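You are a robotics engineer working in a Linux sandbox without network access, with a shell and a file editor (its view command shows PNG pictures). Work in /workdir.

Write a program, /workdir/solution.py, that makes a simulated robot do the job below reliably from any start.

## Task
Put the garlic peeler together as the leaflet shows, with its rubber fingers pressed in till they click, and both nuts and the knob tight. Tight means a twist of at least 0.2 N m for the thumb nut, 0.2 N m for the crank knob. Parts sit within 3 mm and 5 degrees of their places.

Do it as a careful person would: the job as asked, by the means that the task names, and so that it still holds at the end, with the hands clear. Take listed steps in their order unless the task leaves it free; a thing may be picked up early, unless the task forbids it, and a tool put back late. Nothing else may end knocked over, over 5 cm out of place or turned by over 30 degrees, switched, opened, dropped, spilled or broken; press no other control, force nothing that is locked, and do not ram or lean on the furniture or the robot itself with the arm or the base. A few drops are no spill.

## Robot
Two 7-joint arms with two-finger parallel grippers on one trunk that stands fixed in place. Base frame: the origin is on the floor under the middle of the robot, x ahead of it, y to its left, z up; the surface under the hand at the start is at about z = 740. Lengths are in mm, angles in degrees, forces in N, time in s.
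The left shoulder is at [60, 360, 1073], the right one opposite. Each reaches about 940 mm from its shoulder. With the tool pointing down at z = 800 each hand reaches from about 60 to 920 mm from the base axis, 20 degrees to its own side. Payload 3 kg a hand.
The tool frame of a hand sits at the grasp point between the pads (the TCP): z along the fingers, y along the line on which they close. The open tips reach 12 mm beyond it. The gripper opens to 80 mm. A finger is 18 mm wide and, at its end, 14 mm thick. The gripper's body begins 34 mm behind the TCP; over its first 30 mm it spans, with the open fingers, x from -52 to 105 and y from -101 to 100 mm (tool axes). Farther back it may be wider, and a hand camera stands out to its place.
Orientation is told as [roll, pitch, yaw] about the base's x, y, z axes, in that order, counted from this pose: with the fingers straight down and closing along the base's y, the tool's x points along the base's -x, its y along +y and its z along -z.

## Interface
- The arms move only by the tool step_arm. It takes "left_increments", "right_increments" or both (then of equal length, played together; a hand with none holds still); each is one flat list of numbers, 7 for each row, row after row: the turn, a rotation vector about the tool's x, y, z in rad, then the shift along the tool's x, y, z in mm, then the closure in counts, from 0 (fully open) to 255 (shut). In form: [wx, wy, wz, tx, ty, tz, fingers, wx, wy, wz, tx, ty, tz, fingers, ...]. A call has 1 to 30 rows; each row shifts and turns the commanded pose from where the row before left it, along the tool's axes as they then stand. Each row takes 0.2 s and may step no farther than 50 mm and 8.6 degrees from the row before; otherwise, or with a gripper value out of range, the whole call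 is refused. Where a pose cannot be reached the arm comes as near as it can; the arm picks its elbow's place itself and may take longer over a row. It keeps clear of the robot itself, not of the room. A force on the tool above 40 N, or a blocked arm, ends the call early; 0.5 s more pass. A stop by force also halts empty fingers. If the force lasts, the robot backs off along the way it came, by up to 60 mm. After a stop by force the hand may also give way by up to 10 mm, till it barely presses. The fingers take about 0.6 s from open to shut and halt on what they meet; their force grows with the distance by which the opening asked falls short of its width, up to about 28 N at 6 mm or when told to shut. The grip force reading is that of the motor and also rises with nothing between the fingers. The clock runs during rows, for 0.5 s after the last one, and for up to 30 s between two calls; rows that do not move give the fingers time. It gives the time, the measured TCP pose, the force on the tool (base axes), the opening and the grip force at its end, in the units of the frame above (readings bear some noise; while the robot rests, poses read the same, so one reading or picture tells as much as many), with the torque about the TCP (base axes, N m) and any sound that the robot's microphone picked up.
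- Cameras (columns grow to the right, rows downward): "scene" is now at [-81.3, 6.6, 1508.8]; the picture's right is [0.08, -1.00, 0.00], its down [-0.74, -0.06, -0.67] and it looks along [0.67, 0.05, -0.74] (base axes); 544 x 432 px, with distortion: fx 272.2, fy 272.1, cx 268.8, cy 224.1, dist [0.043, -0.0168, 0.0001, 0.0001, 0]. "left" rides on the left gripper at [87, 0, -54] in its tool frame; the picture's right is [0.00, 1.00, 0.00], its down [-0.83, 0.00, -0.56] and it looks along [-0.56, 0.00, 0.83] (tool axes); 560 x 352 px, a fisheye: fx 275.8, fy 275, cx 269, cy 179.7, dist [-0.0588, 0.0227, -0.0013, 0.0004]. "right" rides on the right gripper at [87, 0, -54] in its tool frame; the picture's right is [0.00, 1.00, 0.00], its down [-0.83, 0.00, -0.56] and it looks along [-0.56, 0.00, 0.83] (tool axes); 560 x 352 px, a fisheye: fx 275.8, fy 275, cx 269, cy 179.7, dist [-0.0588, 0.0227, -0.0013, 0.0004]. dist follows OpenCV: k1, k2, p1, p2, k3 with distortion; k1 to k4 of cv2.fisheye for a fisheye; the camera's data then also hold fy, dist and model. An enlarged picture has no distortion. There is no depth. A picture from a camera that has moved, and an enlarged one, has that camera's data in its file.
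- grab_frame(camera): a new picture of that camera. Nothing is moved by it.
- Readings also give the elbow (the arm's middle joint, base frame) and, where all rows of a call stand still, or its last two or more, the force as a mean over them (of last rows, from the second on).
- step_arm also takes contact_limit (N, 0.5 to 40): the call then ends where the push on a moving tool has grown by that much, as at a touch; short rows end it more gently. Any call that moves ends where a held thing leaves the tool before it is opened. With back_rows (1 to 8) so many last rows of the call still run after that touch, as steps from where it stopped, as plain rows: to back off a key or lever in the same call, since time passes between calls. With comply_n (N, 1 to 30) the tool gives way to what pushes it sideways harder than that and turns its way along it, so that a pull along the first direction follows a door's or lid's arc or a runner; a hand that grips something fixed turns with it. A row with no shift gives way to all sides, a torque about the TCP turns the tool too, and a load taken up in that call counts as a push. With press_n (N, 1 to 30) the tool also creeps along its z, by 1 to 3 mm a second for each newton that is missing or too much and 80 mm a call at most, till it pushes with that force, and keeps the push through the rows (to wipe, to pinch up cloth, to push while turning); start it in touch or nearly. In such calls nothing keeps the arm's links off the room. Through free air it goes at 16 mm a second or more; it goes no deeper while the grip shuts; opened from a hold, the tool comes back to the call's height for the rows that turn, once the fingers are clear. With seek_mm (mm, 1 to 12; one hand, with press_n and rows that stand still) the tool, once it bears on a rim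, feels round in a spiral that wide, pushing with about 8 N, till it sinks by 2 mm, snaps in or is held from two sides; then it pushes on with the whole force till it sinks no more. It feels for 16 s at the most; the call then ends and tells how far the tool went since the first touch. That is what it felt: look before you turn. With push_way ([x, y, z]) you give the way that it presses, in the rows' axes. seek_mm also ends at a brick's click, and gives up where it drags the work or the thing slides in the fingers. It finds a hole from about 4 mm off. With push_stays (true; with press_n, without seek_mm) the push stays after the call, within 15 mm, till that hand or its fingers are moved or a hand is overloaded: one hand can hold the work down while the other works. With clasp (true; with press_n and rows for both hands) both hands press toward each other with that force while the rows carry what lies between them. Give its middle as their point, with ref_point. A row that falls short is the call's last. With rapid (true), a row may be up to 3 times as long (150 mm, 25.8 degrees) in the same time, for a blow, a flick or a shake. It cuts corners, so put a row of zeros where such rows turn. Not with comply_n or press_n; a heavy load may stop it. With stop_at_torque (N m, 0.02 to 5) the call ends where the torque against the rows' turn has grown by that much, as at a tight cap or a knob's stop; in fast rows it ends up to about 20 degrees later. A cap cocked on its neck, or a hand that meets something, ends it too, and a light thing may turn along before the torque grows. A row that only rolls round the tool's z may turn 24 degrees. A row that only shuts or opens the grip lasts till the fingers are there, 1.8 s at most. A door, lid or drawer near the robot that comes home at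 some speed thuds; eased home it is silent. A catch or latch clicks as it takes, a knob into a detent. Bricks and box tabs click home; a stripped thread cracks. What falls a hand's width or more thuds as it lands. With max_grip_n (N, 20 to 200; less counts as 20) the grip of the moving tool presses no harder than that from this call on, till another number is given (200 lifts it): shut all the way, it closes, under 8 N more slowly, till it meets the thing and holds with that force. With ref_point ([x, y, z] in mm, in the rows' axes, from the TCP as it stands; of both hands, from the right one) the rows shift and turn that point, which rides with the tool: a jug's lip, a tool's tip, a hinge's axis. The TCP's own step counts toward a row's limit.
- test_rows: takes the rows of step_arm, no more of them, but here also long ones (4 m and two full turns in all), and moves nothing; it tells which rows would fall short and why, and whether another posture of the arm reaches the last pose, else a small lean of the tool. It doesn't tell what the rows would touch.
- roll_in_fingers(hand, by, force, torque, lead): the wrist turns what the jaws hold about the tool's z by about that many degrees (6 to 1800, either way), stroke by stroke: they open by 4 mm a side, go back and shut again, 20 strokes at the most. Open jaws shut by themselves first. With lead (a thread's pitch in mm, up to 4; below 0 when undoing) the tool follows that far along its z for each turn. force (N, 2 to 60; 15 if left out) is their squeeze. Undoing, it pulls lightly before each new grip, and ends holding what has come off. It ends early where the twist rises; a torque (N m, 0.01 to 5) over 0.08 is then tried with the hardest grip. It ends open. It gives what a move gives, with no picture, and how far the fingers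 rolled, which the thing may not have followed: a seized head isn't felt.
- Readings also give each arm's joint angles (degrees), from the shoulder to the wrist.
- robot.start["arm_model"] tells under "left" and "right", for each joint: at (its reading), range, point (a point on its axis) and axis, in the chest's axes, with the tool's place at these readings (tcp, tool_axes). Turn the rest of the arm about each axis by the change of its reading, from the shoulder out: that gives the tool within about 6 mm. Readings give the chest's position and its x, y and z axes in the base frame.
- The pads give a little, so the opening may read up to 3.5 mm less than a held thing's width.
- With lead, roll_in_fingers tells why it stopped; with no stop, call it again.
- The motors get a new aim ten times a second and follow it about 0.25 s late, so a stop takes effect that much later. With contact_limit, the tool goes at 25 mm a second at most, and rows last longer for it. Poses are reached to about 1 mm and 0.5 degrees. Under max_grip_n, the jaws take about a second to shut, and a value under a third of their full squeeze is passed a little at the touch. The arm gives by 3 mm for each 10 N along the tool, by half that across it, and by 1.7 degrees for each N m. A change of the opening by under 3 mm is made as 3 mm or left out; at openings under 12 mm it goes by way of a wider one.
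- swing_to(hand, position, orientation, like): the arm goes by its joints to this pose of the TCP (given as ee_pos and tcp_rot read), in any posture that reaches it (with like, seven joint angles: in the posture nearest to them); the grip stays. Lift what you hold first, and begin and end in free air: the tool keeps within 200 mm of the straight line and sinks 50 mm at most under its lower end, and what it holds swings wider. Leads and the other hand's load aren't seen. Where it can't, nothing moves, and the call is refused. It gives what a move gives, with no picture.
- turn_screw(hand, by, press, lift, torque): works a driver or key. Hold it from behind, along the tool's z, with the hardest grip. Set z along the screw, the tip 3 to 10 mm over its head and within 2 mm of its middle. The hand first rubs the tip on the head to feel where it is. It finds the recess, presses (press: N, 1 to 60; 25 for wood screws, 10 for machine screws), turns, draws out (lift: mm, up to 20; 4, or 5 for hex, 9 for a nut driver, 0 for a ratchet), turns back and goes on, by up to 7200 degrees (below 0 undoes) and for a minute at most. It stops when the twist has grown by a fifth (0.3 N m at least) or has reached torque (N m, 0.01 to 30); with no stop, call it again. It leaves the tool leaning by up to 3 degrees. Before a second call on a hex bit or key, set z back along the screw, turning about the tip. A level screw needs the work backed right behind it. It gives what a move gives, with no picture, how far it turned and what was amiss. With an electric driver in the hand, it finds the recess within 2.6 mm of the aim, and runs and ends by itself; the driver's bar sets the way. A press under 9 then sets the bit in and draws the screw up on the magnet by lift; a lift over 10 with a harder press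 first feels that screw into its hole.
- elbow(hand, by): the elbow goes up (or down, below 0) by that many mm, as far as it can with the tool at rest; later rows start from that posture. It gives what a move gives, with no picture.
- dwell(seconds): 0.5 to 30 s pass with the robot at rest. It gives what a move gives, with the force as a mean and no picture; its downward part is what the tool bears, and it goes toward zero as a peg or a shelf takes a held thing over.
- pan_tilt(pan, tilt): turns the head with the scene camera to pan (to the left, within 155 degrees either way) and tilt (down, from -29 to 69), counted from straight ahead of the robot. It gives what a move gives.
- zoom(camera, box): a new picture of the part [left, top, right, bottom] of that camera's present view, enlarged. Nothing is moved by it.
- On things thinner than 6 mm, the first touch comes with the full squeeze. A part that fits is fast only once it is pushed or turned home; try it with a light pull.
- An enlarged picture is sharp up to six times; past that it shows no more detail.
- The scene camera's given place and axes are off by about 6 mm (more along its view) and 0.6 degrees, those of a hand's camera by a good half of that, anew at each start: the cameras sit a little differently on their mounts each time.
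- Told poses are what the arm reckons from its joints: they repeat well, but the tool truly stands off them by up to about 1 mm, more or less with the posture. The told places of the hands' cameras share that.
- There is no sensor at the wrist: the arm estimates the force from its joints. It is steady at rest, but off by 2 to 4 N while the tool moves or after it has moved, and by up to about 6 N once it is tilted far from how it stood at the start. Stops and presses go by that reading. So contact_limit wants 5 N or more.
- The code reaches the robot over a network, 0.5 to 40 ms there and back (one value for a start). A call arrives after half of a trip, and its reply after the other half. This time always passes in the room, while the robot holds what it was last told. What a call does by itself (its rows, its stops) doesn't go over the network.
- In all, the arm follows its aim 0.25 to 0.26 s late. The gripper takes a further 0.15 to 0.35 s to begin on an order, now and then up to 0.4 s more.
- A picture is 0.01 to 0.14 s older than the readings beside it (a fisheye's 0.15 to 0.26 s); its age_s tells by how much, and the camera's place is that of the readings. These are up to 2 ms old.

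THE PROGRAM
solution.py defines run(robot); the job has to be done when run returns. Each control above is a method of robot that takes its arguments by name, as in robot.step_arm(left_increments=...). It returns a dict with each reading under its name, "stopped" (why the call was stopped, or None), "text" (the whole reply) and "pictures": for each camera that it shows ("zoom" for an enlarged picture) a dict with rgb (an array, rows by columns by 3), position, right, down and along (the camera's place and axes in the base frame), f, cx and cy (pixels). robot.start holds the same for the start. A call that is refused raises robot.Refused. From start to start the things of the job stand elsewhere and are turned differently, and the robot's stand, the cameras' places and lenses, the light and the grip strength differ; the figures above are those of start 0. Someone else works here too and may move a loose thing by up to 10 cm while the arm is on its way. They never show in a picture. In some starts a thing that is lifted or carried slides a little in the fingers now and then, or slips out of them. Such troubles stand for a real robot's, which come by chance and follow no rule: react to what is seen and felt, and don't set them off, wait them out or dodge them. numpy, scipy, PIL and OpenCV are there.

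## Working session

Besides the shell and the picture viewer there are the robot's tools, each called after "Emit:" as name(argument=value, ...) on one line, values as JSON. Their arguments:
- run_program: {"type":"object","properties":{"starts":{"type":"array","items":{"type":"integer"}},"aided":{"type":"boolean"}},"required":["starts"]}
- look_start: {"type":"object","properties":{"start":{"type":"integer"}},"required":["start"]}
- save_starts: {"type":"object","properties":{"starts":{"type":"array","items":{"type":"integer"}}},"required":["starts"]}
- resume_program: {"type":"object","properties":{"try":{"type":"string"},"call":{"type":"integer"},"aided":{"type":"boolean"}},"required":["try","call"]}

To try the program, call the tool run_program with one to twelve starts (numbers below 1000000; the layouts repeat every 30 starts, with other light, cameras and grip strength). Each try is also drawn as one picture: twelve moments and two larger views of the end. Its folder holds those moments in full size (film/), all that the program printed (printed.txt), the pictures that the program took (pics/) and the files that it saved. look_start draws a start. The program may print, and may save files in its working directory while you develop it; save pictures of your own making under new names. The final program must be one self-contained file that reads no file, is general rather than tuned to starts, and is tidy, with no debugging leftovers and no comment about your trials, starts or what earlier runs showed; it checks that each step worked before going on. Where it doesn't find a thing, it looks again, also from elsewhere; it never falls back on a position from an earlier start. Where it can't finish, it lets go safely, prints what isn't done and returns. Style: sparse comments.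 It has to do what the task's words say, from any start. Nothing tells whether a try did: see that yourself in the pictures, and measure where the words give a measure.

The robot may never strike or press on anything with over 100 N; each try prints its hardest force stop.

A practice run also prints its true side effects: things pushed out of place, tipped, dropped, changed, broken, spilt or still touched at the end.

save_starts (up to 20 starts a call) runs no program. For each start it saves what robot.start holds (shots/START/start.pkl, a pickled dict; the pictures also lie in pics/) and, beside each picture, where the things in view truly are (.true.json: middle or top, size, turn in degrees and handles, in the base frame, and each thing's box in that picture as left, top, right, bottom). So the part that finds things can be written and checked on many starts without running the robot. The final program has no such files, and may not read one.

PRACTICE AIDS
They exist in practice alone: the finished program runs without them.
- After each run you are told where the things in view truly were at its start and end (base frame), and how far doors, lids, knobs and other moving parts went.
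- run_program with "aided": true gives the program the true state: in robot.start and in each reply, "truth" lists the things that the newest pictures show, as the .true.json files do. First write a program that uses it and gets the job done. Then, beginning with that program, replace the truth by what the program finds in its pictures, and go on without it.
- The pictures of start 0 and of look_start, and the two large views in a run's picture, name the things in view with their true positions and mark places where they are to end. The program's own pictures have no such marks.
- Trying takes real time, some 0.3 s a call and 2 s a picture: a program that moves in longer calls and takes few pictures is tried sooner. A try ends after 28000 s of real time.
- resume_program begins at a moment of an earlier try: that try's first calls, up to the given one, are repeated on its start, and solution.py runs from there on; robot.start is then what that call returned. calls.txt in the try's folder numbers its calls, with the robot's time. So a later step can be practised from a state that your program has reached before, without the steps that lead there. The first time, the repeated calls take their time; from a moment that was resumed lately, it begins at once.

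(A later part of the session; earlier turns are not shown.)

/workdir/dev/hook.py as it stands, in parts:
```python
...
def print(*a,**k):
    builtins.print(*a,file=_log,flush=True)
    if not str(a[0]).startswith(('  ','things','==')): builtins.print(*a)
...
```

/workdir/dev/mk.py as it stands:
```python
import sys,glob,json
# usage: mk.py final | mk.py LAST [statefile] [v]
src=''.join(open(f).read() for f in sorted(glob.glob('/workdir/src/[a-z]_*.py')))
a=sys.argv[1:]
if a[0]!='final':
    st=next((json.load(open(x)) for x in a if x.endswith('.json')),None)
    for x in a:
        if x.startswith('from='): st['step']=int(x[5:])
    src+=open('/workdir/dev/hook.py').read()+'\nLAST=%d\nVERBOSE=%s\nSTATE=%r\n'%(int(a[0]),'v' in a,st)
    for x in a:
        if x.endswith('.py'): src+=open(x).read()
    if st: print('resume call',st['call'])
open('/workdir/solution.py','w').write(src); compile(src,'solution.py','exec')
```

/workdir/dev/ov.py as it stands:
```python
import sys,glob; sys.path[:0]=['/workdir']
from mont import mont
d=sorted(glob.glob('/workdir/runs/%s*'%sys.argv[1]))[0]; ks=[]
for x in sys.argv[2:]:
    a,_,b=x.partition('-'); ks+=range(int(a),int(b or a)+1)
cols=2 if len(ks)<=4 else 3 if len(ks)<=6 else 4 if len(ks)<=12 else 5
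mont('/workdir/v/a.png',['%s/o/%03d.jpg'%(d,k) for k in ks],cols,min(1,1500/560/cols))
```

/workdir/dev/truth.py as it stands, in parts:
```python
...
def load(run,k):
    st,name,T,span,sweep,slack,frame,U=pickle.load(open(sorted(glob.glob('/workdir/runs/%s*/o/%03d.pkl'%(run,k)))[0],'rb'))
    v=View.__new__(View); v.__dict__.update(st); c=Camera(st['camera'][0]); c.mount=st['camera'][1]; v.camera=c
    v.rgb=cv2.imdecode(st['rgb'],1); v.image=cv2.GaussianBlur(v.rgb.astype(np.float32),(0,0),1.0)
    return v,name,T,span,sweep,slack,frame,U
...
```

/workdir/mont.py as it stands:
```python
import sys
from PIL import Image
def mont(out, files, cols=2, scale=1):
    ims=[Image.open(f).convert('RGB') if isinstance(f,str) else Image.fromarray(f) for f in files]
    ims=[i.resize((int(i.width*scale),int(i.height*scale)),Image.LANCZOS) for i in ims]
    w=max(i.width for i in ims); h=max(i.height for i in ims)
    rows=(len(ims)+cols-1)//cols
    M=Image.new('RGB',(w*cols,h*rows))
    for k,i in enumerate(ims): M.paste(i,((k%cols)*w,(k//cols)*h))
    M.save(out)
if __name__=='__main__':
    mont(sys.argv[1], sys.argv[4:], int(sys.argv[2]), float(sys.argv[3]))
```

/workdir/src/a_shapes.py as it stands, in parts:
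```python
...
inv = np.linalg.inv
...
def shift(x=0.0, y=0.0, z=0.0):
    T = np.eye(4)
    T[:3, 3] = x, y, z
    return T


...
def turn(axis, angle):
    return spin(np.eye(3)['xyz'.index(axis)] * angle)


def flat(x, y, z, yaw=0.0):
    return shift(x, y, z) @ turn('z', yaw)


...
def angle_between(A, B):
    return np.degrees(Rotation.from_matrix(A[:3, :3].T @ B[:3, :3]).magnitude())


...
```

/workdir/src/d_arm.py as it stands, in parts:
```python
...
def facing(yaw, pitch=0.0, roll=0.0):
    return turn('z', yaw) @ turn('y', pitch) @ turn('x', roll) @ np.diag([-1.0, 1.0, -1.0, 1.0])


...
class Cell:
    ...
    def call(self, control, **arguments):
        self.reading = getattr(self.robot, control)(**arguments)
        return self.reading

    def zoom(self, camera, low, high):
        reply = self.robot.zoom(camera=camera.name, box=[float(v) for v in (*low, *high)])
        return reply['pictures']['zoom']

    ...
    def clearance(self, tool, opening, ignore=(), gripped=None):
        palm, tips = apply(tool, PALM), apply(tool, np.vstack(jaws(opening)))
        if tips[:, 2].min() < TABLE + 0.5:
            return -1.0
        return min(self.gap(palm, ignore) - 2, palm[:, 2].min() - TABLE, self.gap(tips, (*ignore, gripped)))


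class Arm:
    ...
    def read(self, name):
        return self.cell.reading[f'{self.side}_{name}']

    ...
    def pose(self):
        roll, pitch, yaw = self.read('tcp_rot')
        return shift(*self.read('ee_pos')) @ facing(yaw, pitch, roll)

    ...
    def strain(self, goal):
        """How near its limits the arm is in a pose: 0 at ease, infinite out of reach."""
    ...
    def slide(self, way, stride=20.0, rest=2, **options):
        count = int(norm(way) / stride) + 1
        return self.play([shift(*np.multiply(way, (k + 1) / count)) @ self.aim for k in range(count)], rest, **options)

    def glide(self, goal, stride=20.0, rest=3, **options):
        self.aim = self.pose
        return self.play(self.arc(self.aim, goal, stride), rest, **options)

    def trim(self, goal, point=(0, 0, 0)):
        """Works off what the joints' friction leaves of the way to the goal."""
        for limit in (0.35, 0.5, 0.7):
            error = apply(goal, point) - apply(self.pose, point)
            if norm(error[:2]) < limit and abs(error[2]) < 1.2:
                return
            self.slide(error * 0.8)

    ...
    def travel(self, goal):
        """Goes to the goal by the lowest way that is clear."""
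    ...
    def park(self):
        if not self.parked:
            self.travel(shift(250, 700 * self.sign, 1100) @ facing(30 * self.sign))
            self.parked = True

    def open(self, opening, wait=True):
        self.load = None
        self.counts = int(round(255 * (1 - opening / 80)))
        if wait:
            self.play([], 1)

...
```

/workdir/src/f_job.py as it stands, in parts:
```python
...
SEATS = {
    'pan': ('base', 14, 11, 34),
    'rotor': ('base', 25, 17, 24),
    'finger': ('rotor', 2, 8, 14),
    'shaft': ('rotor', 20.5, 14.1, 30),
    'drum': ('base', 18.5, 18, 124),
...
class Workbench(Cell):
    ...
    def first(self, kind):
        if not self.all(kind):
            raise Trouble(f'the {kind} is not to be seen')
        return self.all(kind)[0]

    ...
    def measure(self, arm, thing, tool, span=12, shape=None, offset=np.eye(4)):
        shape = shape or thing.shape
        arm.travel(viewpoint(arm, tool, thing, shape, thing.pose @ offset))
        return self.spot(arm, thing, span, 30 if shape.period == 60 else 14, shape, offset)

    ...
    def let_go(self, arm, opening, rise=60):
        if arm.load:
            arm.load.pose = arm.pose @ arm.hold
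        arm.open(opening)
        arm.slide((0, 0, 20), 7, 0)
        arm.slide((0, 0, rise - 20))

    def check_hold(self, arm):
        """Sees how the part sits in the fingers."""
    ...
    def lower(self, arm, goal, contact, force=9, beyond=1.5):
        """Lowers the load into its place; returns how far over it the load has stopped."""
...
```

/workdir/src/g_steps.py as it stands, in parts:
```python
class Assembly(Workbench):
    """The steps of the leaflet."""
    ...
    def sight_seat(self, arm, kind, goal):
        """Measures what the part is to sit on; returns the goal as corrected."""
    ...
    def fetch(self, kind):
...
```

```bash
cd /workdir; cat runs/020_start0/log.txt | cut -c1-260; python dev/ov.py 020 1-18
```

```text
== step 11 bush call 282 t 477 real 113
  [1] l spot bush share 0.94 d[-0.3 -0.1 -0.1] r[-0. -0. -0.] -> [432.5 160.2 739.9] yaw -1.1 lean 0.0
  [2] l spot bush share 0.98 d[0.  0.5 0.1] r[-0.  0.  0.] -> [432.5 160.7 740. ] yaw -76.1 lean 0.0
      both 0.75 d[ 0.  -0.6 -0.5] -> [432.5 160.1 739.4] yaw -76.1 lean 0.0
  #291 t496  l {'contact_limit': 9} p[432.0 160.1 763.5] e[0.2 0.4 -0.2] F[-1 0 1] w39.5  
  [3] l check_hold bush share 1.00 d[ 0.3 -0.2 -0.4] r[ 0.  -0.1  0. ] -> [432.2 160.4 784.7] yaw -76.1 lean 0.0
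  [4] l spot shaft share 0.92 d[-0.5 -0.4  0.7] r[-0.   0.   1.5] -> [711.2  96.6 785.8] yaw -83.9 lean 0.0
  [5] l check_hold bush share 1.00 d[ 0.1 -0.  -0. ] r[0.  0.1 0. ] -> [711.1  96.6 881. ] yaw -84.3 lean 0.1
  #303 t516  l {'contact_limit': 9} p[711.3 96.6 861.5] e[0.5 0.3 7.3] F[-2 -2 0] w26.9  stopped in row 23 (left hand): the force on the tool changed by as much as was asked; the commanded pose now lies on the row's line as far along as the tool got
bush left 5.557968006172587 [-2.3, -1.7, -0.4]
  #304 t528  l {'press_n': 10 'seek_mm': 3 'push_way': [-0.0 -0.00523596383141958 0.9999862922474269]} p[712.3 97.1 857.4] e[1.0 0.5 -4.1] F[-3 0 1] w26.9  the left tool went since the first touch: [1.0 0.6 -4.3] | stopped in row 3 (left hand): it sank and bea
then [1.09 0.49 1.46] 1.093516029542441
  [6] l spot bush share 0.96 d[0.7 0.6 1.6] r[-0.  0. -0.] -> [711.8  97.2 833.9] yaw -83.9 lean 0.0
== step 12 crank call 309 t 534 real 224
  [7] l spot crank share 0.74 d[-1.1 -1.2 -0. ] r[-0.   0.   0.3] -> [479.4 476.  740. ] yaw -112.0 lean 0.0
  [8] l spot crank share 0.67 d[-0.1 -0.4  0.3] r[-0.   0.   0.3] -> [479.1 475.6 740.3] yaw -111.7 lean 0.0
      both 0.57 d[ 0.1  0.5 -0.2] -> [479.3 476.1 740.1] yaw -111.8 lean 0.0
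  #318 t548  l {'contact_limit': 9} p[478.5 473.1 753.4] e[-0.5 -0.5 -0.4] F[0 0 0] w37.1  
  [9] l check_hold crank share 0.60 d[-1.6  1.  -0.3] r[-0.1 -0.4 -1.4] -> [479.3 474.6 785.3] yaw -110.4 lean 0.0
  [10] l spot shaft share 0.88 d[ 0.4 -0.2  0.7] r[-0.   0.   0.6] -> [712.   96.8 785.8] yaw -83.3 lean 0.0
  [11] l check_hold crank share 0.78 d[ 0.7 -0.4  0.1] r[ 0.1 -2.9  2.1] -> [711.2  96.8 880.3] yaw -85.5 lean 2.8
  #331 t568  l {'contact_limit': 9} p[712.7 94.1 875.6] e[0.6 -0.6 13.0] F[-2 -1 2] w25.5  stopped in row 7 (left hand): the force on the tool changed by as much as was asked; the commanded pose now lies on the row's line as far along as the tool got
crank left 12.204562030383727 [-1.8, -0.7, 2.0]
  #332 t572  l {'press_n': 10 'seek_mm': 3 'push_way': [-0.05930637357596162 -0.006968972078528154 0.998215501523312]} p[711.5 92.3 864.9] e[-1.2 -1.8 -10.7] F[0 -2 2] w25.5  the left tool went since the first touch: [-0.8 -1.6 -10.5] | stopped in row 3 (left 
then [-0.6  -2.36  1.5 ] 0.06477534173099303
  [12] l spot crank share 0.52 d[-0.4 -1.  -1.1] r[ 0. -0.  0.] -> [711.6  95.8 849.2] yaw -83.3 lean 0.0
== step 13 knob call 337 t 578 real 290
  [13] l spot knob share 0.87 d[-0.3 -0.5  0.2] r[0.  0.  3.4] -> [484.7  50.  740.2] yaw 23.7 lean 0.0
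  [14] l spot knob share 0.85 d[ 0.3  0.3 -0.1] r[ 0.  0. -0.] -> [485.   50.4 740.1] yaw -36.4 lean 0.0
      both 0.57 d[-0.3 -0.3  0.1] -> [484.7  50.1 740.3] yaw -36.3 lean 0.0
  #345 t591  l {'contact_limit': 9} p[484.9 50.9 756.2] e[0.2 -0.1 -0.3] F[-1 -2 0] w39.5  
  [15] l check_hold knob share 0.95 d[ 0.6  1.1 -0.1] r[0.  0.2 0.1] -> [485.2  51.1 785.2] yaw -36.4 lean 0.6
  [16] l spot shaft share 0.72 d[-0.2 -1.1  0.5] r[ 0. -0.  0.] -> [711.5  96.  785.6] yaw -83.3 lean 0.0
  [17] l check_hold knob share 0.91 d[0. 0. 0.] r[ 0.  0. -0.] -> [711.6  95.9 882.3] yaw -83.4 lean 0.5
  #357 t606  l {'contact_limit': 9} p[711.5 95.8 885.8] e[0.3 0.1 11.4] F[-3 -2 3] w26.9  stopped in row 9 (left hand): the force on the tool changed by as much as was asked; the commanded pose now lies on the row's line as far along as the tool got
knob left 9.8309253769404 [-2.6, -2.1, 2.8]
  #358 t669 roll_in_fingers l {'hand': 'left' 'by': 900 'force': 20 'torque': 0.35 'lead': 1.5} p[711.3 96.4 885.0] e[-0.2 0.6 -0.8] F[-3 -1 -1] w42.0 [7 40 18 90 -14 52 -55] fingers rolled: 900.0 | strokes: 7
None [0.2, -0.39, -0.07] [0.0, -0.8, -84.4]
  #359 t731 roll_in_fingers l {'hand': 'left' 'by': 900 'force': 20 'torque': 0.35 'lead': 1.5} p[710.7 96.0 885.9] e[-0.8 0.2 0.1] F[0 -2 0] w42.0 [8 40 17 90 -12 52 -56] fingers rolled: 900.0 | strokes: 7
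None [0.15, -0.11, 0.0] [-0.5, -1.3, -84.4]
  #360 t794 roll_in_fingers l {'hand': 'left' 'by': 900 'force': 20 'torque': 0.35 'lead': 1.5} p[711.1 96.0 886.7] e[-0.4 0.2 0.9] F[-3 0 -2] w41.6 [8 40 16 89 -12 52 -56] fingers rolled: 900.0 | strokes: 7
None [-0.09, -0.41, -0.01] [-0.6, -1.1, -84.5]
  [18] l spot knob share 0.82 d[-0.7  1.2  5.2] r[ 0.  -0.   5.2] -> [710.7  97.2 865.3] yaw -78.1 lean 0.0
```

View /workdir/v/a.png

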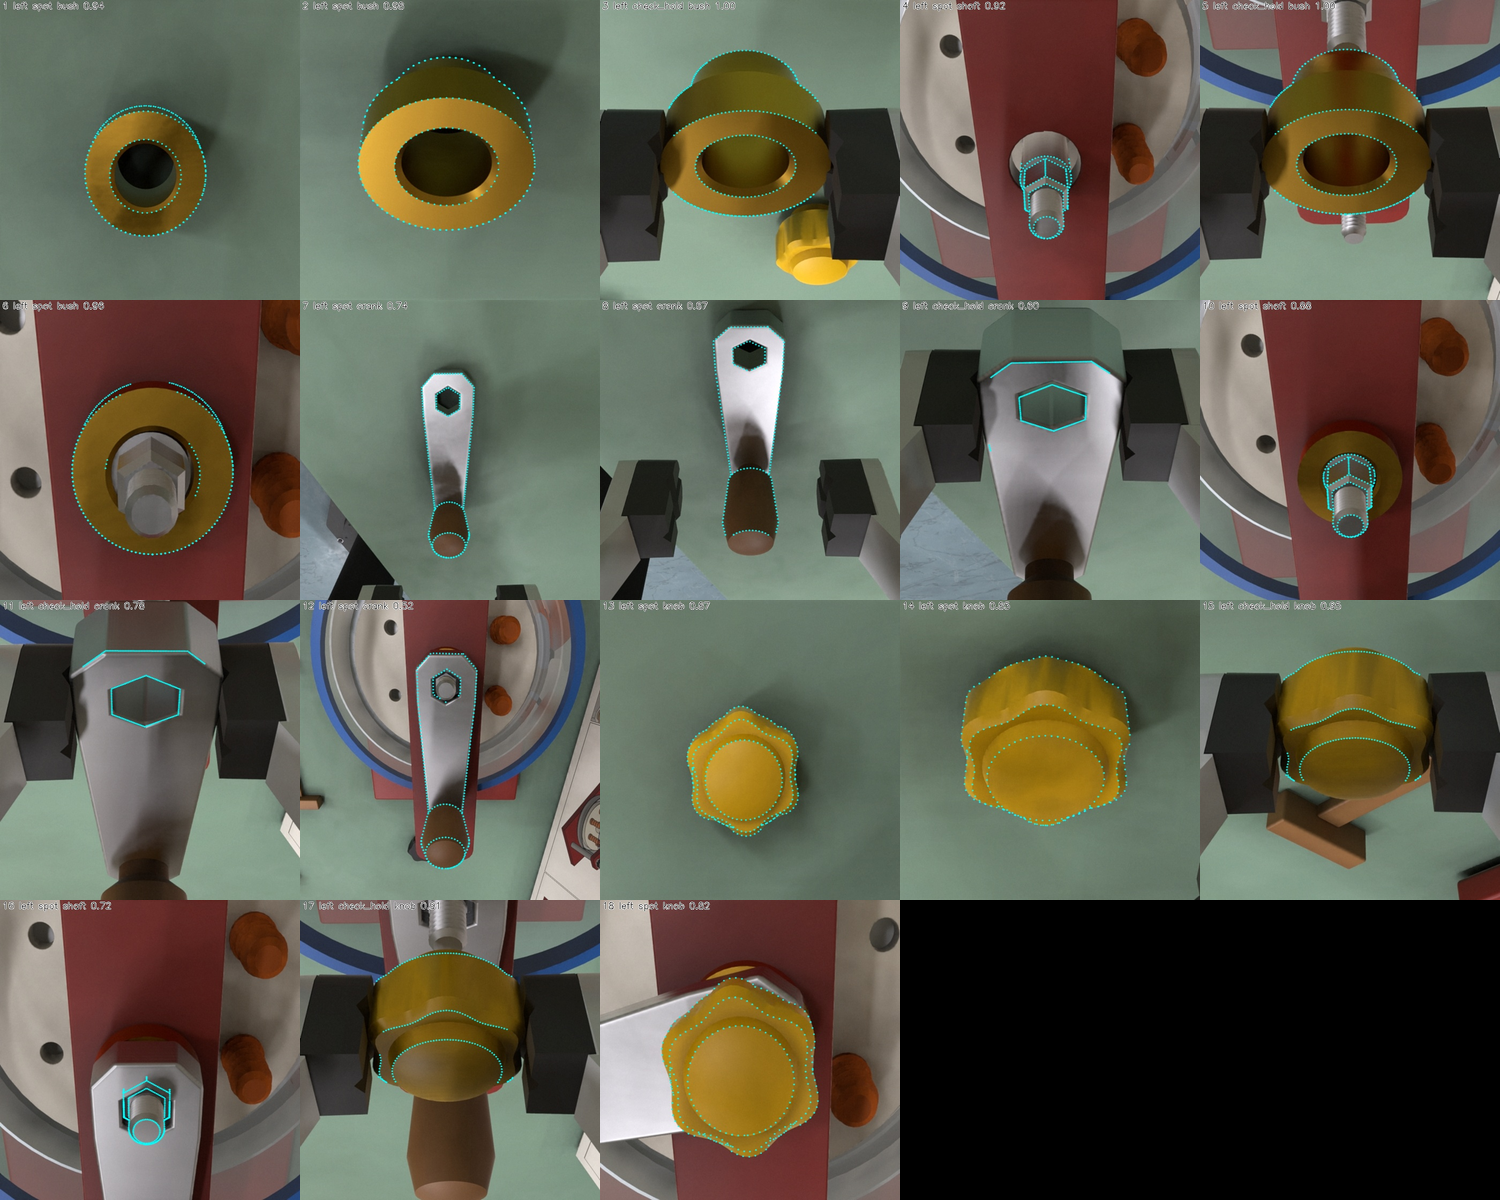

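```bash
cd /workdir; ls -ld --time-style=full-iso runs/006* runs/007* runs/008* runs/019* runs/020* | awk '{print $7,$9}'; for s in 0 2 3 18; do ls -l --time-style=full-iso runs/007_start$s | awk '{print $7,$9}' | tr '\n' ' '; echo; done; python - <<'E'
import json
t=json.load(open('/workdir/shots/0/pics/000_scene.true.json')) if False else None
import glob
print(glob.glob('/workdir/shots/0/*')+glob.glob('/workdir/shots/0/pics/*'))
E
ls runs/002_start0/pics/*zoom.png
```

```text
21:52:37.715004314 runs/006_start0
21:54:41.739009545 runs/007_start0
21:54:42.907009595 runs/007_start13
21:55:04.499010505 runs/007_start14
21:54:42.267009568 runs/007_start15
21:55:19.863011153 runs/007_start16
21:55:18.635011102 runs/007_start17
21:54:42.295009569 runs/007_start18
21:55:04.483010505 runs/007_start2
21:55:05.179010534 runs/007_start3
21:55:18.207011084 runs/007_start6
21:55:18.315011088 runs/007_start7
21:55:04.827010519 runs/007_start8
22:46:03.191139516 runs/008_start0
00:39:42.328440662 runs/019_start0
00:53:49.084476377 runs/020_start0
  00:00:00.000000000 calls.txt 21:54:41.731009545 film 00:00:00.000000000 film.png 21:54:36.560084292 pics 21:54:36.579009328 pics.pkl 21:54:24.127008803 printed.txt 21:54:23.820758830 solution.py 
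  00:00:00.000000000 calls.txt 21:55:04.479010505 film 00:00:00.000000000 film.png 21:54:59.226530704 pics 21:54:59.243010284 pics.pkl 21:54:48.227722527 printed.txt 21:54:47.957549954 solution.py 
  00:00:00.000000000 calls.txt 21:55:05.171010534 film 00:00:00.000000000 film.png 21:55:00.811986638 pics 21:55:00.823010350 pics.pkl 21:54:49.784943501 printed.txt 21:54:49.499009873 solution.py 
  00:00:00.000000000 calls.txt 21:54:42.287009569 film 00:00:00.000000000 film.png 21:54:37.276008634 pics 21:54:37.295199837 pics.pkl 21:54:24.839681198 printed.txt 21:54:24.514935386 solution.py 
['/workdir/shots/0/start.pkl', '/workdir/shots/0/pics', '/workdir/shots/0/pics/000_scene.png', '/workdir/shots/0/pics/000_left.json', '/workdir/shots/0/pics/000_left.png', '/workdir/shots/0/pics/000_scene.json', '/workdir/shots/0/pics/000_scene.true.json', '/workdir/shots/0/pics/000_right.true.json', '/workdir/shots/0/pics/000_right.png', '/workdir/shots/0/pics/000_left.true.json', '/workdir/shots/0/pics/000_right.json']
runs/002_start0/pics/001_zoom.png
runs/002_start0/pics/002_zoom.png
runs/002_start0/pics/003_zoom.png
runs/002_start0/pics/004_zoom.png
runs/002_start0/pics/005_zoom.png
runs/002_start0/pics/006_zoom.png
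runs/002_start0/pics/007_zoom.png
```

```bash
cd /workdir; python - <<'E'
import cv2,glob
for f in sorted(glob.glob('runs/002_start0/pics/*zoom.png')): print(f,cv2.imread(f).shape)
from mont import mont
mont('v/a.png',sorted(glob.glob('runs/002_start0/pics/*zoom.png'))[:3]+['start0/pics/000_left.png'],2,1.2)
E
```

```text
runs/002_start0/pics/001_zoom.png (435, 544, 3)
runs/002_start0/pics/002_zoom.png (435, 544, 3)
runs/002_start0/pics/003_zoom.png (435, 544, 3)
runs/002_start0/pics/004_zoom.png (435, 544, 3)
runs/002_start0/pics/005_zoom.png (435, 544, 3)
runs/002_start0/pics/006_zoom.png (435, 544, 3)
runs/002_start0/pics/007_zoom.png (435, 544, 3)
```

View /workdir/v/a.png

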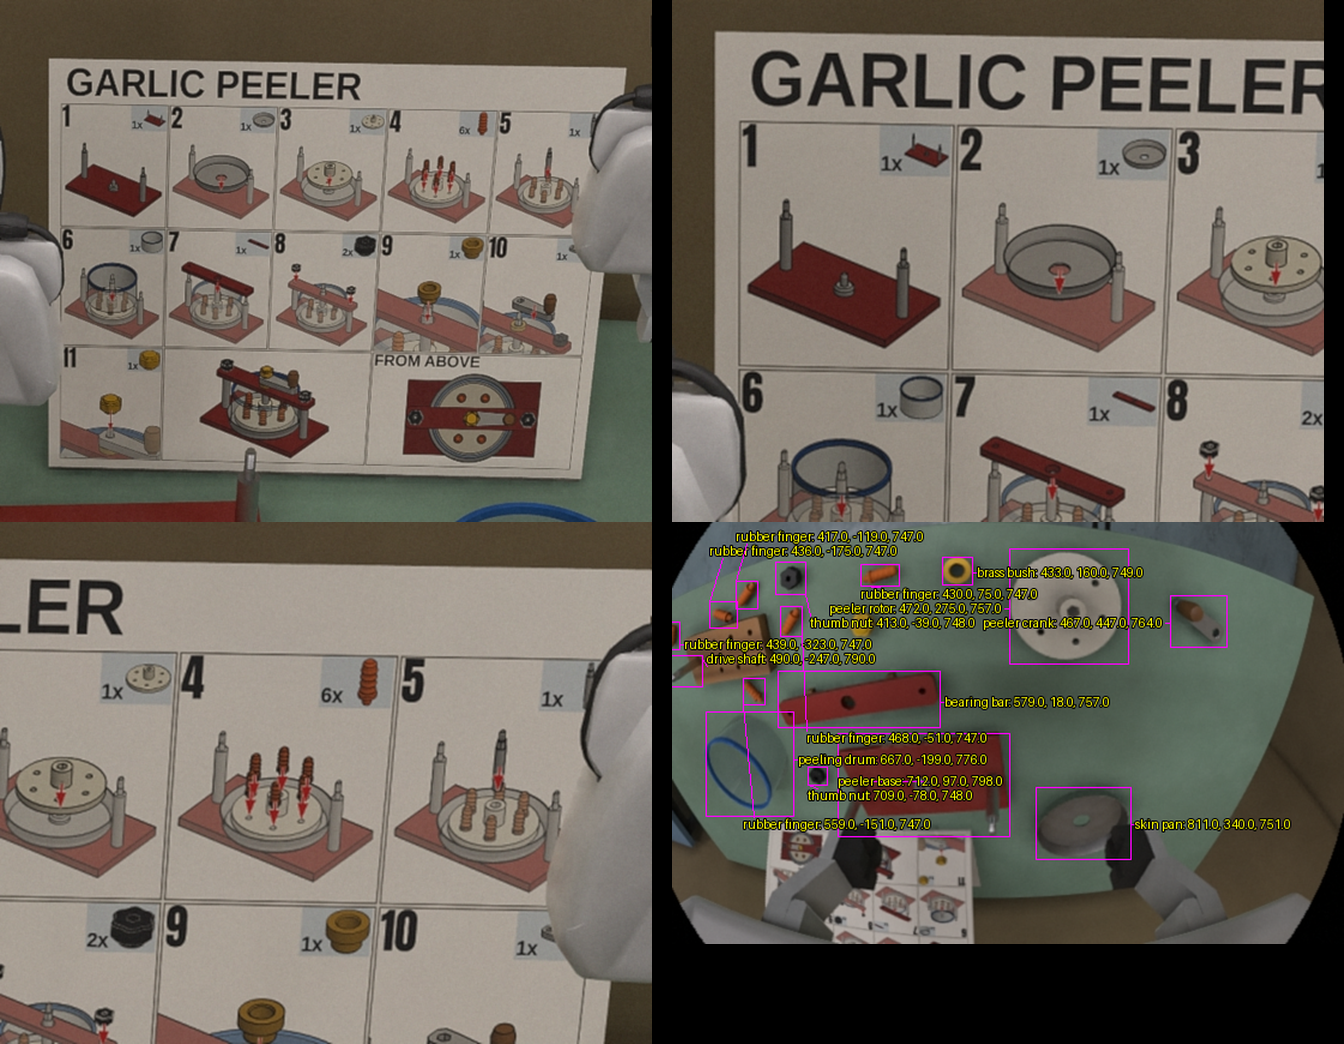

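```bash
cd /workdir; cat > /tmp/x2.py <<'E'

_goals=Assembly.goals
def goals(self,kind):
    if kind=='knob': return [self.first('shaft').pose@shift(z=74.5)@turn('z',65)]
    return _goals(self,kind)
Assembly.goals=goals
def fit(self,kind):
    arm, goal = self.fetch(kind)
    thing = arm.load
    seat, _, contact, clear = SEATS[kind]
    goal = self.sight_seat(arm, kind, goal)
    arm.travel(shift(z=clear) @ goal @ inv(arm.hold))
    self.check_hold(arm)
    arm.glide(shift(z=clear) @ goal @ inv(arm.hold))
    print('left',self.lower(arm, goal, contact))
    h=arm.other
    b=self.first('base').pose
    if b[1,0]*h.sign<0: b=b@turn('z',180)
    stop=b@shift(77,-27.5,144)@facing(180,-80)
    print('strain',h.strain(stop),h.strain(stop@shift(z=-110)),'room',self.clearance(stop,0),self.clearance(stop,0,[self.first('crank')]))
    h.counts=255
    h.travel(stop@shift(z=-110))
    print(h.read('joint angles'))
    h.slide(stop[:3,3]-h.pose[:3,3],8,contact_limit=8)
    print(h.pose[:3,3]-stop[:3,3],angle_between(h.pose,stop),h.read('joint angles'))
    self.zoom(self.scene,(200,140),(340,250))
    self.robot.grab_frame(camera=h.side)
    arm.load=None
    for _ in range(5):
        self.call('roll_in_fingers', hand=arm.side, by=720, force=20, torque=0.35, lead=1.5)
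        print(self.reading['stopped'], arm.read('moment'), arm.read('tcp_rot'),h.read('force'),h.pose[:3,3]-stop[:3,3])
        self.robot.grab_frame(camera=h.side)
        if self.reading['stopped']: break
    arm.aim=arm.pose
    h.slide(-h.pose[:3,2]*110)
    h.park()
    self.let_go(arm, 44)
    thing.pose=goal; thing.fitted=True
    self.measure(arm, thing, arm.pose, 5)
Assembly.fit=fit
E
python dev/mk.py 16 runs/020_start0/state13.json from=15 /tmp/x2.py
(for s in 0 2 3 6 7 8 13 14 15 16 17 18; do timeout 200 python /tmp/k2.py $s | tail -1 || echo $s timeout; done > /tmp/k2.out 2>&1 &)
```

```text
resume call 337
```

Emit:
resume_program(try="020_start0", call=337)

```text
start 0: the program ran to its end; ended at 895 s after 42 calls; force stops 0; side effects: none; picture: runs/021_start0/film.png
truly, at the start (base frame, mm): peeler base middle [712.0, 97.0, 798.0], turned -83.0 degrees; skin pan middle [811.0, 340.0, 751.0], turned -99.0 degrees; peeler rotor middle [472.0, 275.0, 757.0], turned -104.0 degrees; drive shaft middle [490.0, -247.0, 790.0], turned -90.0 degrees; peeling drum middle [667.0, -199.0, 776.0], turned -91.0 degrees; bearing bar middle [579.0, 18.0, 757.0], turned -83.0 degrees; brass bush middle [433.0, 160.0, 749.0], turned 70.0 degrees; peeler crank middle [467.0, 447.0, 764.0], turned -112.0 degrees; rubber finger middle [439.0, -323.0, 747.0], turned 146.0 degrees; rubber finger middle [436.0, -175.0, 747.0], turned -114.0 degrees; rubber finger middle [417.0, -119.0, 747.0], turned -59.0 degrees; rubber finger middle [430.0, 75.0, 747.0], turned 100.0 degrees; rubber finger middle [468.0, -51.0, 747.0], turned -46.0 degrees; rubber finger middle [559.0, -151.0, 747.0], turned -143.0 degrees; thumb nut middle [413.0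, -39.0, 748.0], turned 113.0 degrees; thumb nut middle [709.0, -78.0, 748.0], turned 127.0 degrees
truly, at the end (base frame, mm): peeler base middle [712.0, 97.0, 798.0], turned -83.0 degrees; skin pan middle [712.0, 97.0, 766.0], turned -87.0 degrees; peeler rotor middle [712.0, 97.0, 782.0], turned -94.0 degrees; drive shaft middle [713.0, 96.0, 830.0], turned -33.0 degrees; peeling drum middle [713.0, 97.0, 794.0], turned -26.0 degrees; bearing bar middle [712.0, 96.0, 837.0], turned -83.0 degrees; brass bush middle [713.0, 96.0, 841.0], turned 62.0 degrees; peeler crank middle [716.0, 63.0, 874.0], turned -87.0 degrees; rubber finger middle [439.0, -323.0, 747.0], turned 146.0 degrees; rubber finger middle [436.0, -175.0, 747.0], turned -114.0 degrees; rubber finger middle [417.0, -119.0, 747.0], turned -59.0 degrees; rubber finger middle [749.0, 115.0, 787.0], turned -116.0 degrees; rubber finger middle [745.0, 74.0, 788.0], turned -68.0 degrees; rubber finger middle [559.0, -151.0, 747.0], turned -143.0 degrees; thumb nut middle [413.0, -39.0, 748.0], turned 113.0 degrees; thumb nut middle [709.0, -78.0, 748.0], turned 127.0 degrees
left 9.184806274519474
strain 0.004042702629779234 0.007714761213868081 room 2.738752493152738 3.608011396676602
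[-15.3, 52.1, 29.2, 89.8, 64.4, 68.7, -133.0]
[ 0.46 -0.03 -0.2 ] 0.18345827337300472 [-6.9, 57.2, 32.5, 85.7, 67.4, 59.6, -133.1]
None [-0.12, -0.42, 0.02] [-0.3, -0.1, 163.3] [0.7, -2.3, 0.1] [ 0.46 -0.03 -0.1 ]
None [-0.1, -0.24, 0.05] [-0.9, -0.4, 163.2] [-0.7, -2.9, -0.5] [ 0.46 -0.03 -0.1 ]
None [0.1, -0.17, -0.11] [-1.7, -0.7, 162.7] [0.8, -2.6, 1.0] [ 0.16 -0.13  0.  ]
None [-0.32, -0.32, -0.02] [-1.3, 0.0, 163.7] [-0.1, -2.3, -0.3] [ 0.16 -0.13 -0.1 ]
None [-0.01, -0.19, -0.01] [-1.0, -0.2, 163.6] [0.5, -3.9, -0.7] [ 0.16 -0.13  0.  ]
```

```bash
cd /workdir; cat runs/021_start0/log.txt | cut -c1-260; cat /tmp/k2.out; ls runs/021_start0/pics | tail -30 | tr '\n' ' '; python - <<'E'
import glob
from mont import mont
p=sorted(glob.glob('runs/021_start0/pics/*.png'))
mont('v/a.png',p[-8:-1]+sorted(glob.glob('runs/021_start0/o/*.jpg'))[-1:],3,0.9)
E
```

```text
== step 15 knob call 337 t 578 real 121
  [1] l spot knob share 0.86 d[-0.2 -0.5  0.2] r[0.  0.  3.4] -> [484.8  50.  740.2] yaw 23.6 lean 0.0
  [2] l spot knob share 0.85 d[0.  0.5 0.2] r[ 0.  0. -0.] -> [484.9  50.5 740.4] yaw -36.4 lean 0.0
      both 0.59 d[ 0.  -0.5 -0.2] -> [484.9  50.  740.2] yaw -36.3 lean 0.0
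  #345 t590  l {'contact_limit': 9} p[484.6 50.3 755.6] e[-0.1 0.5 -0.3] F[-1 -1 1] w39.5  
  [3] l check_hold knob share 0.94 d[ 0.5  0.4 -0. ] r[-0.  -0.   0.1] -> [485.2  50.4 784.8] yaw -36.5 lean 0.4
  [4] l spot shaft share 0.58 d[-0.6 -0.9  0.1] r[ 0.  -0.   1.3] -> [711.5  95.9 785.9] yaw -82.0 lean 0.0
  [5] l check_hold knob share 0.94 d[-0.1 -0.   0. ] r[ 0.   0.1 -0. ] -> [712.   96.1 882. ] yaw -16.9 lean 0.2
  #357 t606  l {'contact_limit': 9} p[711.3 95.4 885.0] e[-0.2 -0.2 10.5] F[-2 0 1] w26.9  stopped in row 7 (left hand): the force on the tool changed by as much as was asked; the commanded pose now lies on the row's line as far along as the tool got
left 9.184806274519474
strain 0.004042702629779234 0.007714761213868081 room 2.738752493152738 3.608011396676602
[-15.3, 52.1, 29.2, 89.8, 64.4, 68.7, -133.0]
  #359 t618  r {'contact_limit': 8} p[694.3 17.2 883.4] e[-0.7 0.8 -0.4] F[0 -3 0] w0.0  
[ 0.46 -0.03 -0.2 ] 0.18345827337300472 [-6.9, 57.2, 32.5, 85.7, 67.4, 59.6, -133.1]
  #362 t660 roll_in_fingers l {'hand': 'left' 'by': 720 'force': 20 'torque': 0.35 'lead': 1.5} p[711.4 95.9 884.6] e[0.1 0.5 -0.4] F[-3 1 0] w42.0 [-8 46 38 88 -32 57 -157] fingers rolled: 720.0 | strokes: 5
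None [-0.12, -0.42, 0.02] [-0.3, -0.1, 163.3] [0.7, -2.3, 0.1] [ 0.46 -0.03 -0.1 ]
  #364 t711 roll_in_fingers l {'hand': 'left' 'by': 720 'force': 20 'torque': 0.35 'lead': 1.5} p[711.0 95.7 883.3] e[-0.3 0.3 -1.7] F[-1 1 0] w41.6 [-6 46 35 88 -31 57 -158] fingers rolled: 720.0 | strokes: 5
None [-0.1, -0.24, 0.05] [-0.9, -0.4, 163.2] [-0.7, -2.9, -0.5] [ 0.46 -0.03 -0.1 ]
  #366 t761 roll_in_fingers l {'hand': 'left' 'by': 720 'force': 20 'torque': 0.35 'lead': 1.5} p[711.1 95.7 883.2] e[-0.2 0.3 -1.8] F[0 0 0] w41.3 [-4 46 34 87 -30 58 -158] fingers rolled: 720.0 | strokes: 5
None [0.1, -0.17, -0.11] [-1.7, -0.7, 162.7] [0.8, -2.6, 1.0] [ 0.16 -0.13  0.  ]
  #368 t822 roll_in_fingers l {'hand': 'left' 'by': 720 'force': 20 'torque': 0.35 'lead': 1.5} p[714.3 93.9 884.9] e[3.0 -1.5 -0.1] F[-3 2 1] w40.9 [-4 45 34 87 -30 57 -158] fingers rolled: 720.0 | strokes: 5
None [-0.32, -0.32, -0.02] [-1.3, 0.0, 163.7] [-0.1, -2.3, -0.3] [ 0.16 -0.13 -0.1 ]
  #370 t880 roll_in_fingers l {'hand': 'left' 'by': 720 'force': 20 'torque': 0.35 'lead': 1.5} p[715.9 95.0 886.6] e[4.6 -0.4 1.6] F[-2 -1 0] w41.6 [-4 46 34 86 -30 57 -158] fingers rolled: 720.0 | strokes: 5
None [-0.01, -0.19, -0.01] [-1.0, -0.2, 163.6] [0.5, -3.9, -0.7] [ 0.16 -0.13  0.  ]
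  #377 t894 elbow l {'hand': 'left' 'by': 400} p[715.4 94.3 946.2] e[-0.5 -0.7 -0.4] F[-2 2 0] w44.8 [15 36 10 86 -8 59 -170] 
  [6] l spot knob share 0.67 d[ 2.3 -0.8  2.3] r[0.  0.  0.6] -> [713.8  95.1 862.7] yaw -16.4 lean 0.0
finger [None, None]
finger [None]
3 181s pan:l0.5 rotor:l0.9 finger:r0.3 finger:l0.4 finger:l0.7 finger:r0.9 finger:l1.1 FAIL finger [679.  19.] shaft:l1.1 drum:r2.4 [451. 157.] RELAY(r>[ 600. -140.]) bar:r0.9 nut:l1.7 nut:r1.0 bush:r1.6 crank:l1.1 knob:r0.5
nut [('right', np.float64(1.12))]
387_zoom.json 387_zoom.png 389_zoom.json 389_zoom.png 391_zoom.json 391_zoom.png 401_zoom.json 401_zoom.png 403_zoom.json 403_zoom.png 405_zoom.json 405_zoom.png 411_zoom.json 411_zoom.png 412_right.json 412_right.png 415_right.json 415_right.png 418_right.json 418_right.png 421_right.json 421_right.png 424_right.json 424_right.png 427_right.json 427_right.png 435_zoom.json 435_zoom.png 
```

View /workdir/v/a.png

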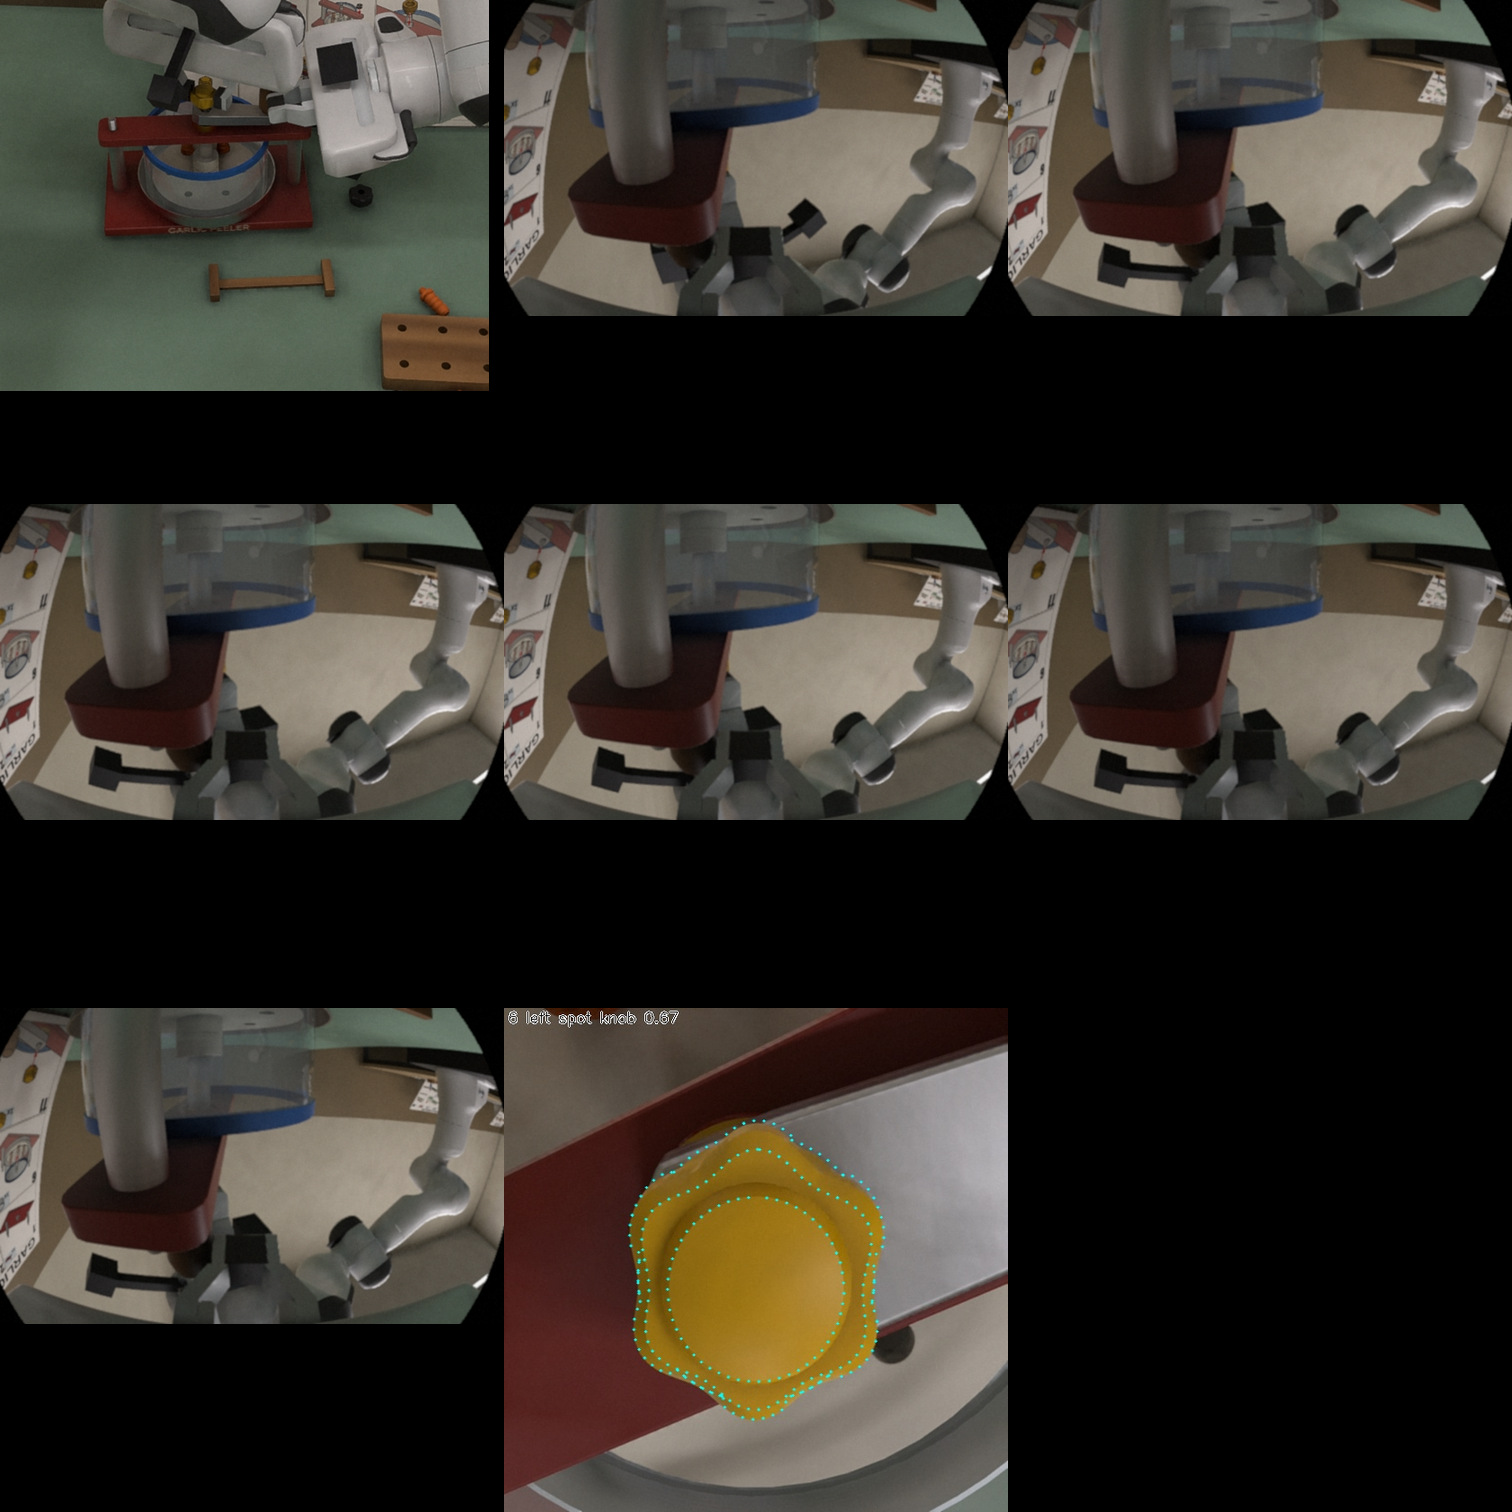

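```bash
cd /workdir; cat > /tmp/x3.py <<'E'

def fit(self,kind):
    arm=self.arms[0]; h=arm.other
    arm.counts=int(255*(1-42/80)); arm.aim=arm.pose
    T=shift(712,95.8,876)@facing(163)
    arm.glide(T); arm.trim(T)
    for _ in range(3):
        self.call('roll_in_fingers', hand=arm.side, by=360, force=20, torque=0.35, lead=1.5)
        print(self.reading['text'][-400:], arm.read('moment'), arm.read('tcp_rot'),h.read('force'))
        if self.reading['stopped']: break
    arm.aim=arm.pose; h.aim=h.pose; h.counts=255
    h.slide(-h.pose[:3,2]*110)
    h.park()
    self.let_go(arm, 44)
    thing=self.first('knob'); thing.pose=flat(712,95.8,860); thing.fitted=True
    self.measure(arm, thing, arm.pose, 5)
    self.measure(arm, thing, arm.pose@turn('z',-150), 5)
Assembly.fit=fit
E
python dev/mk.py 16 runs/020_start0/state13.json from=15 /tmp/x3.py; sed -n 360,372p runs/021_start0/calls.txt
```

```text
resume call 337
360 618.0 s zoom
361 618.0 s grab_frame
362 660.4 s roll_in_fingers
363 660.4 s grab_frame
364 710.6 s roll_in_fingers
365 710.6 s grab_frame
366 761.0 s roll_in_fingers
367 761.0 s grab_frame
368 822.0 s roll_in_fingers
369 822.0 s grab_frame
370 879.7 s roll_in_fingers
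371 879.8 s grab_frame
372 881.9 s step_arm
```

Emit:
resume_program(try="021_start0", call=370)

```text
start 0: the program ran to its end; ended at 1001 s after 15 calls; force stops 0; side effects: none; picture: runs/022_start0/film.png
truly, at the start (base frame, mm): peeler base middle [712.0, 97.0, 798.0], turned -83.0 degrees; skin pan middle [811.0, 340.0, 751.0], turned -99.0 degrees; peeler rotor middle [472.0, 275.0, 757.0], turned -104.0 degrees; drive shaft middle [490.0, -247.0, 790.0], turned -90.0 degrees; peeling drum middle [667.0, -199.0, 776.0], turned -91.0 degrees; bearing bar middle [579.0, 18.0, 757.0], turned -83.0 degrees; brass bush middle [433.0, 160.0, 749.0], turned 70.0 degrees; peeler crank middle [467.0, 447.0, 764.0], turned -112.0 degrees; rubber finger middle [439.0, -323.0, 747.0], turned 146.0 degrees; rubber finger middle [436.0, -175.0, 747.0], turned -114.0 degrees; rubber finger middle [417.0, -119.0, 747.0], turned -59.0 degrees; rubber finger middle [430.0, 75.0, 747.0], turned 100.0 degrees; rubber finger middle [468.0, -51.0, 747.0], turned -46.0 degrees; rubber finger middle [559.0, -151.0, 747.0], turned -143.0 degrees; thumb nut middle [413.0, -39.0, 748.0], turned 113.0 degrees; thumb nut middle [709.0, -78.0, 748.0], turned 127.0 degrees
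truly, at the end (base frame, mm): peeler base middle [712.0, 97.0, 798.0], turned -83.0 degrees; skin pan middle [712.0, 97.0, 766.0], turned -87.0 degrees; peeler rotor middle [712.0, 97.0, 782.0], turned -95.0 degrees; drive shaft middle [713.0, 97.0, 830.0], turned -34.0 degrees; peeling drum middle [713.0, 97.0, 794.0], turned -26.0 degrees; bearing bar middle [712.0, 97.0, 837.0], turned -83.0 degrees; brass bush middle [713.0, 97.0, 841.0], turned 63.0 degrees; peeler crank middle [715.0, 65.0, 874.0], turned -87.0 degrees; rubber finger middle [439.0, -323.0, 747.0], turned 146.0 degrees; rubber finger middle [436.0, -175.0, 747.0], turned -114.0 degrees; rubber finger middle [417.0, -119.0, 747.0], turned -59.0 degrees; rubber finger middle [749.0, 114.0, 787.0], turned -116.0 degrees; rubber finger middle [745.0, 74.0, 788.0], turned -69.0 degrees; rubber finger middle [559.0, -151.0, 747.0], turned -143.0 degrees; thumb nut middle [413.0, -39.0, 748.0], turned 113.0 degrees; thumb nut middle [709.0, -78.0, 748.0], turned 127.0 degrees
[0.3, -1.6, 0.0]
right_mean force: [-0.28, -1.37, 0.06]
right_moment: [0.09, -0.22, 0.36]
right_grip_width: 0.0
right_gripper_force: 21.6
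right_joint angles: [-7.2, 57.3, 32.9, 85.8, 67.1, 59.4, -133.1]
right_elbow: [367.0, -352.9, 1185.1]
chest position: [-0.1, 0.1, 1073.0]
chest axes: [[1.0, 0.0, 0.0], [0.0, 1.0, 0.0], [0.0, 0.0, 1.0]]
head pan, tilt: [3.1, 49.9]
fingers rolled: 360.0
strokes: 3 [-0.07, -0.33, -0.08] [0.3, 0.3, 163.5] [0.3, -1.6, 0.0]
-1.0, -2.8, 0.2]
right_mean force: [-1.41, -2.88, 0.29]
right_moment: [0.09, -0.33, 0.13]
right_grip_width: 0.0
right_gripper_force: 21.9
right_joint angles: [-7.2, 57.3, 33.0, 85.8, 67.1, 59.4, -133.1]
right_elbow: [367.0, -352.9, 1185.1]
chest position: [-0.1, 0.1, 1073.0]
chest axes: [[1.0, 0.0, 0.0], [0.0, 1.0, 0.0], [0.0, 0.0, 1.0]]
head pan, tilt: [3.1, 49.9]
fingers rolled: 360.0
strokes: 3 [-0.13, -0.25, 0.05] [0.4, 0.1, 164.0] [-1.0, -2.8, 0.2]
-0.6, -2.5, 0.2]
right_mean force: [-1.43, -2.61, 0.37]
right_moment: [0.17, -0.31, 0.16]
right_grip_width: 0.0
right_gripper_force: 22.3
right_joint angles: [-7.2, 57.3, 33.0, 85.9, 67.1, 59.3, -133.1]
right_elbow: [367.2, -354.0, 1185.1]
chest position: [-0.1, 0.1, 1073.0]
chest axes: [[1.0, 0.0, 0.0], [0.0, 1.0, 0.0], [0.0, 0.0, 1.0]]
head pan, tilt: [3.1, 49.9]
fingers rolled: 360.0
strokes: 3 [-0.03, -0.27, 0.06] [0.8, 0.3, 164.4] [-0.6, -2.5, 0.2]
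```

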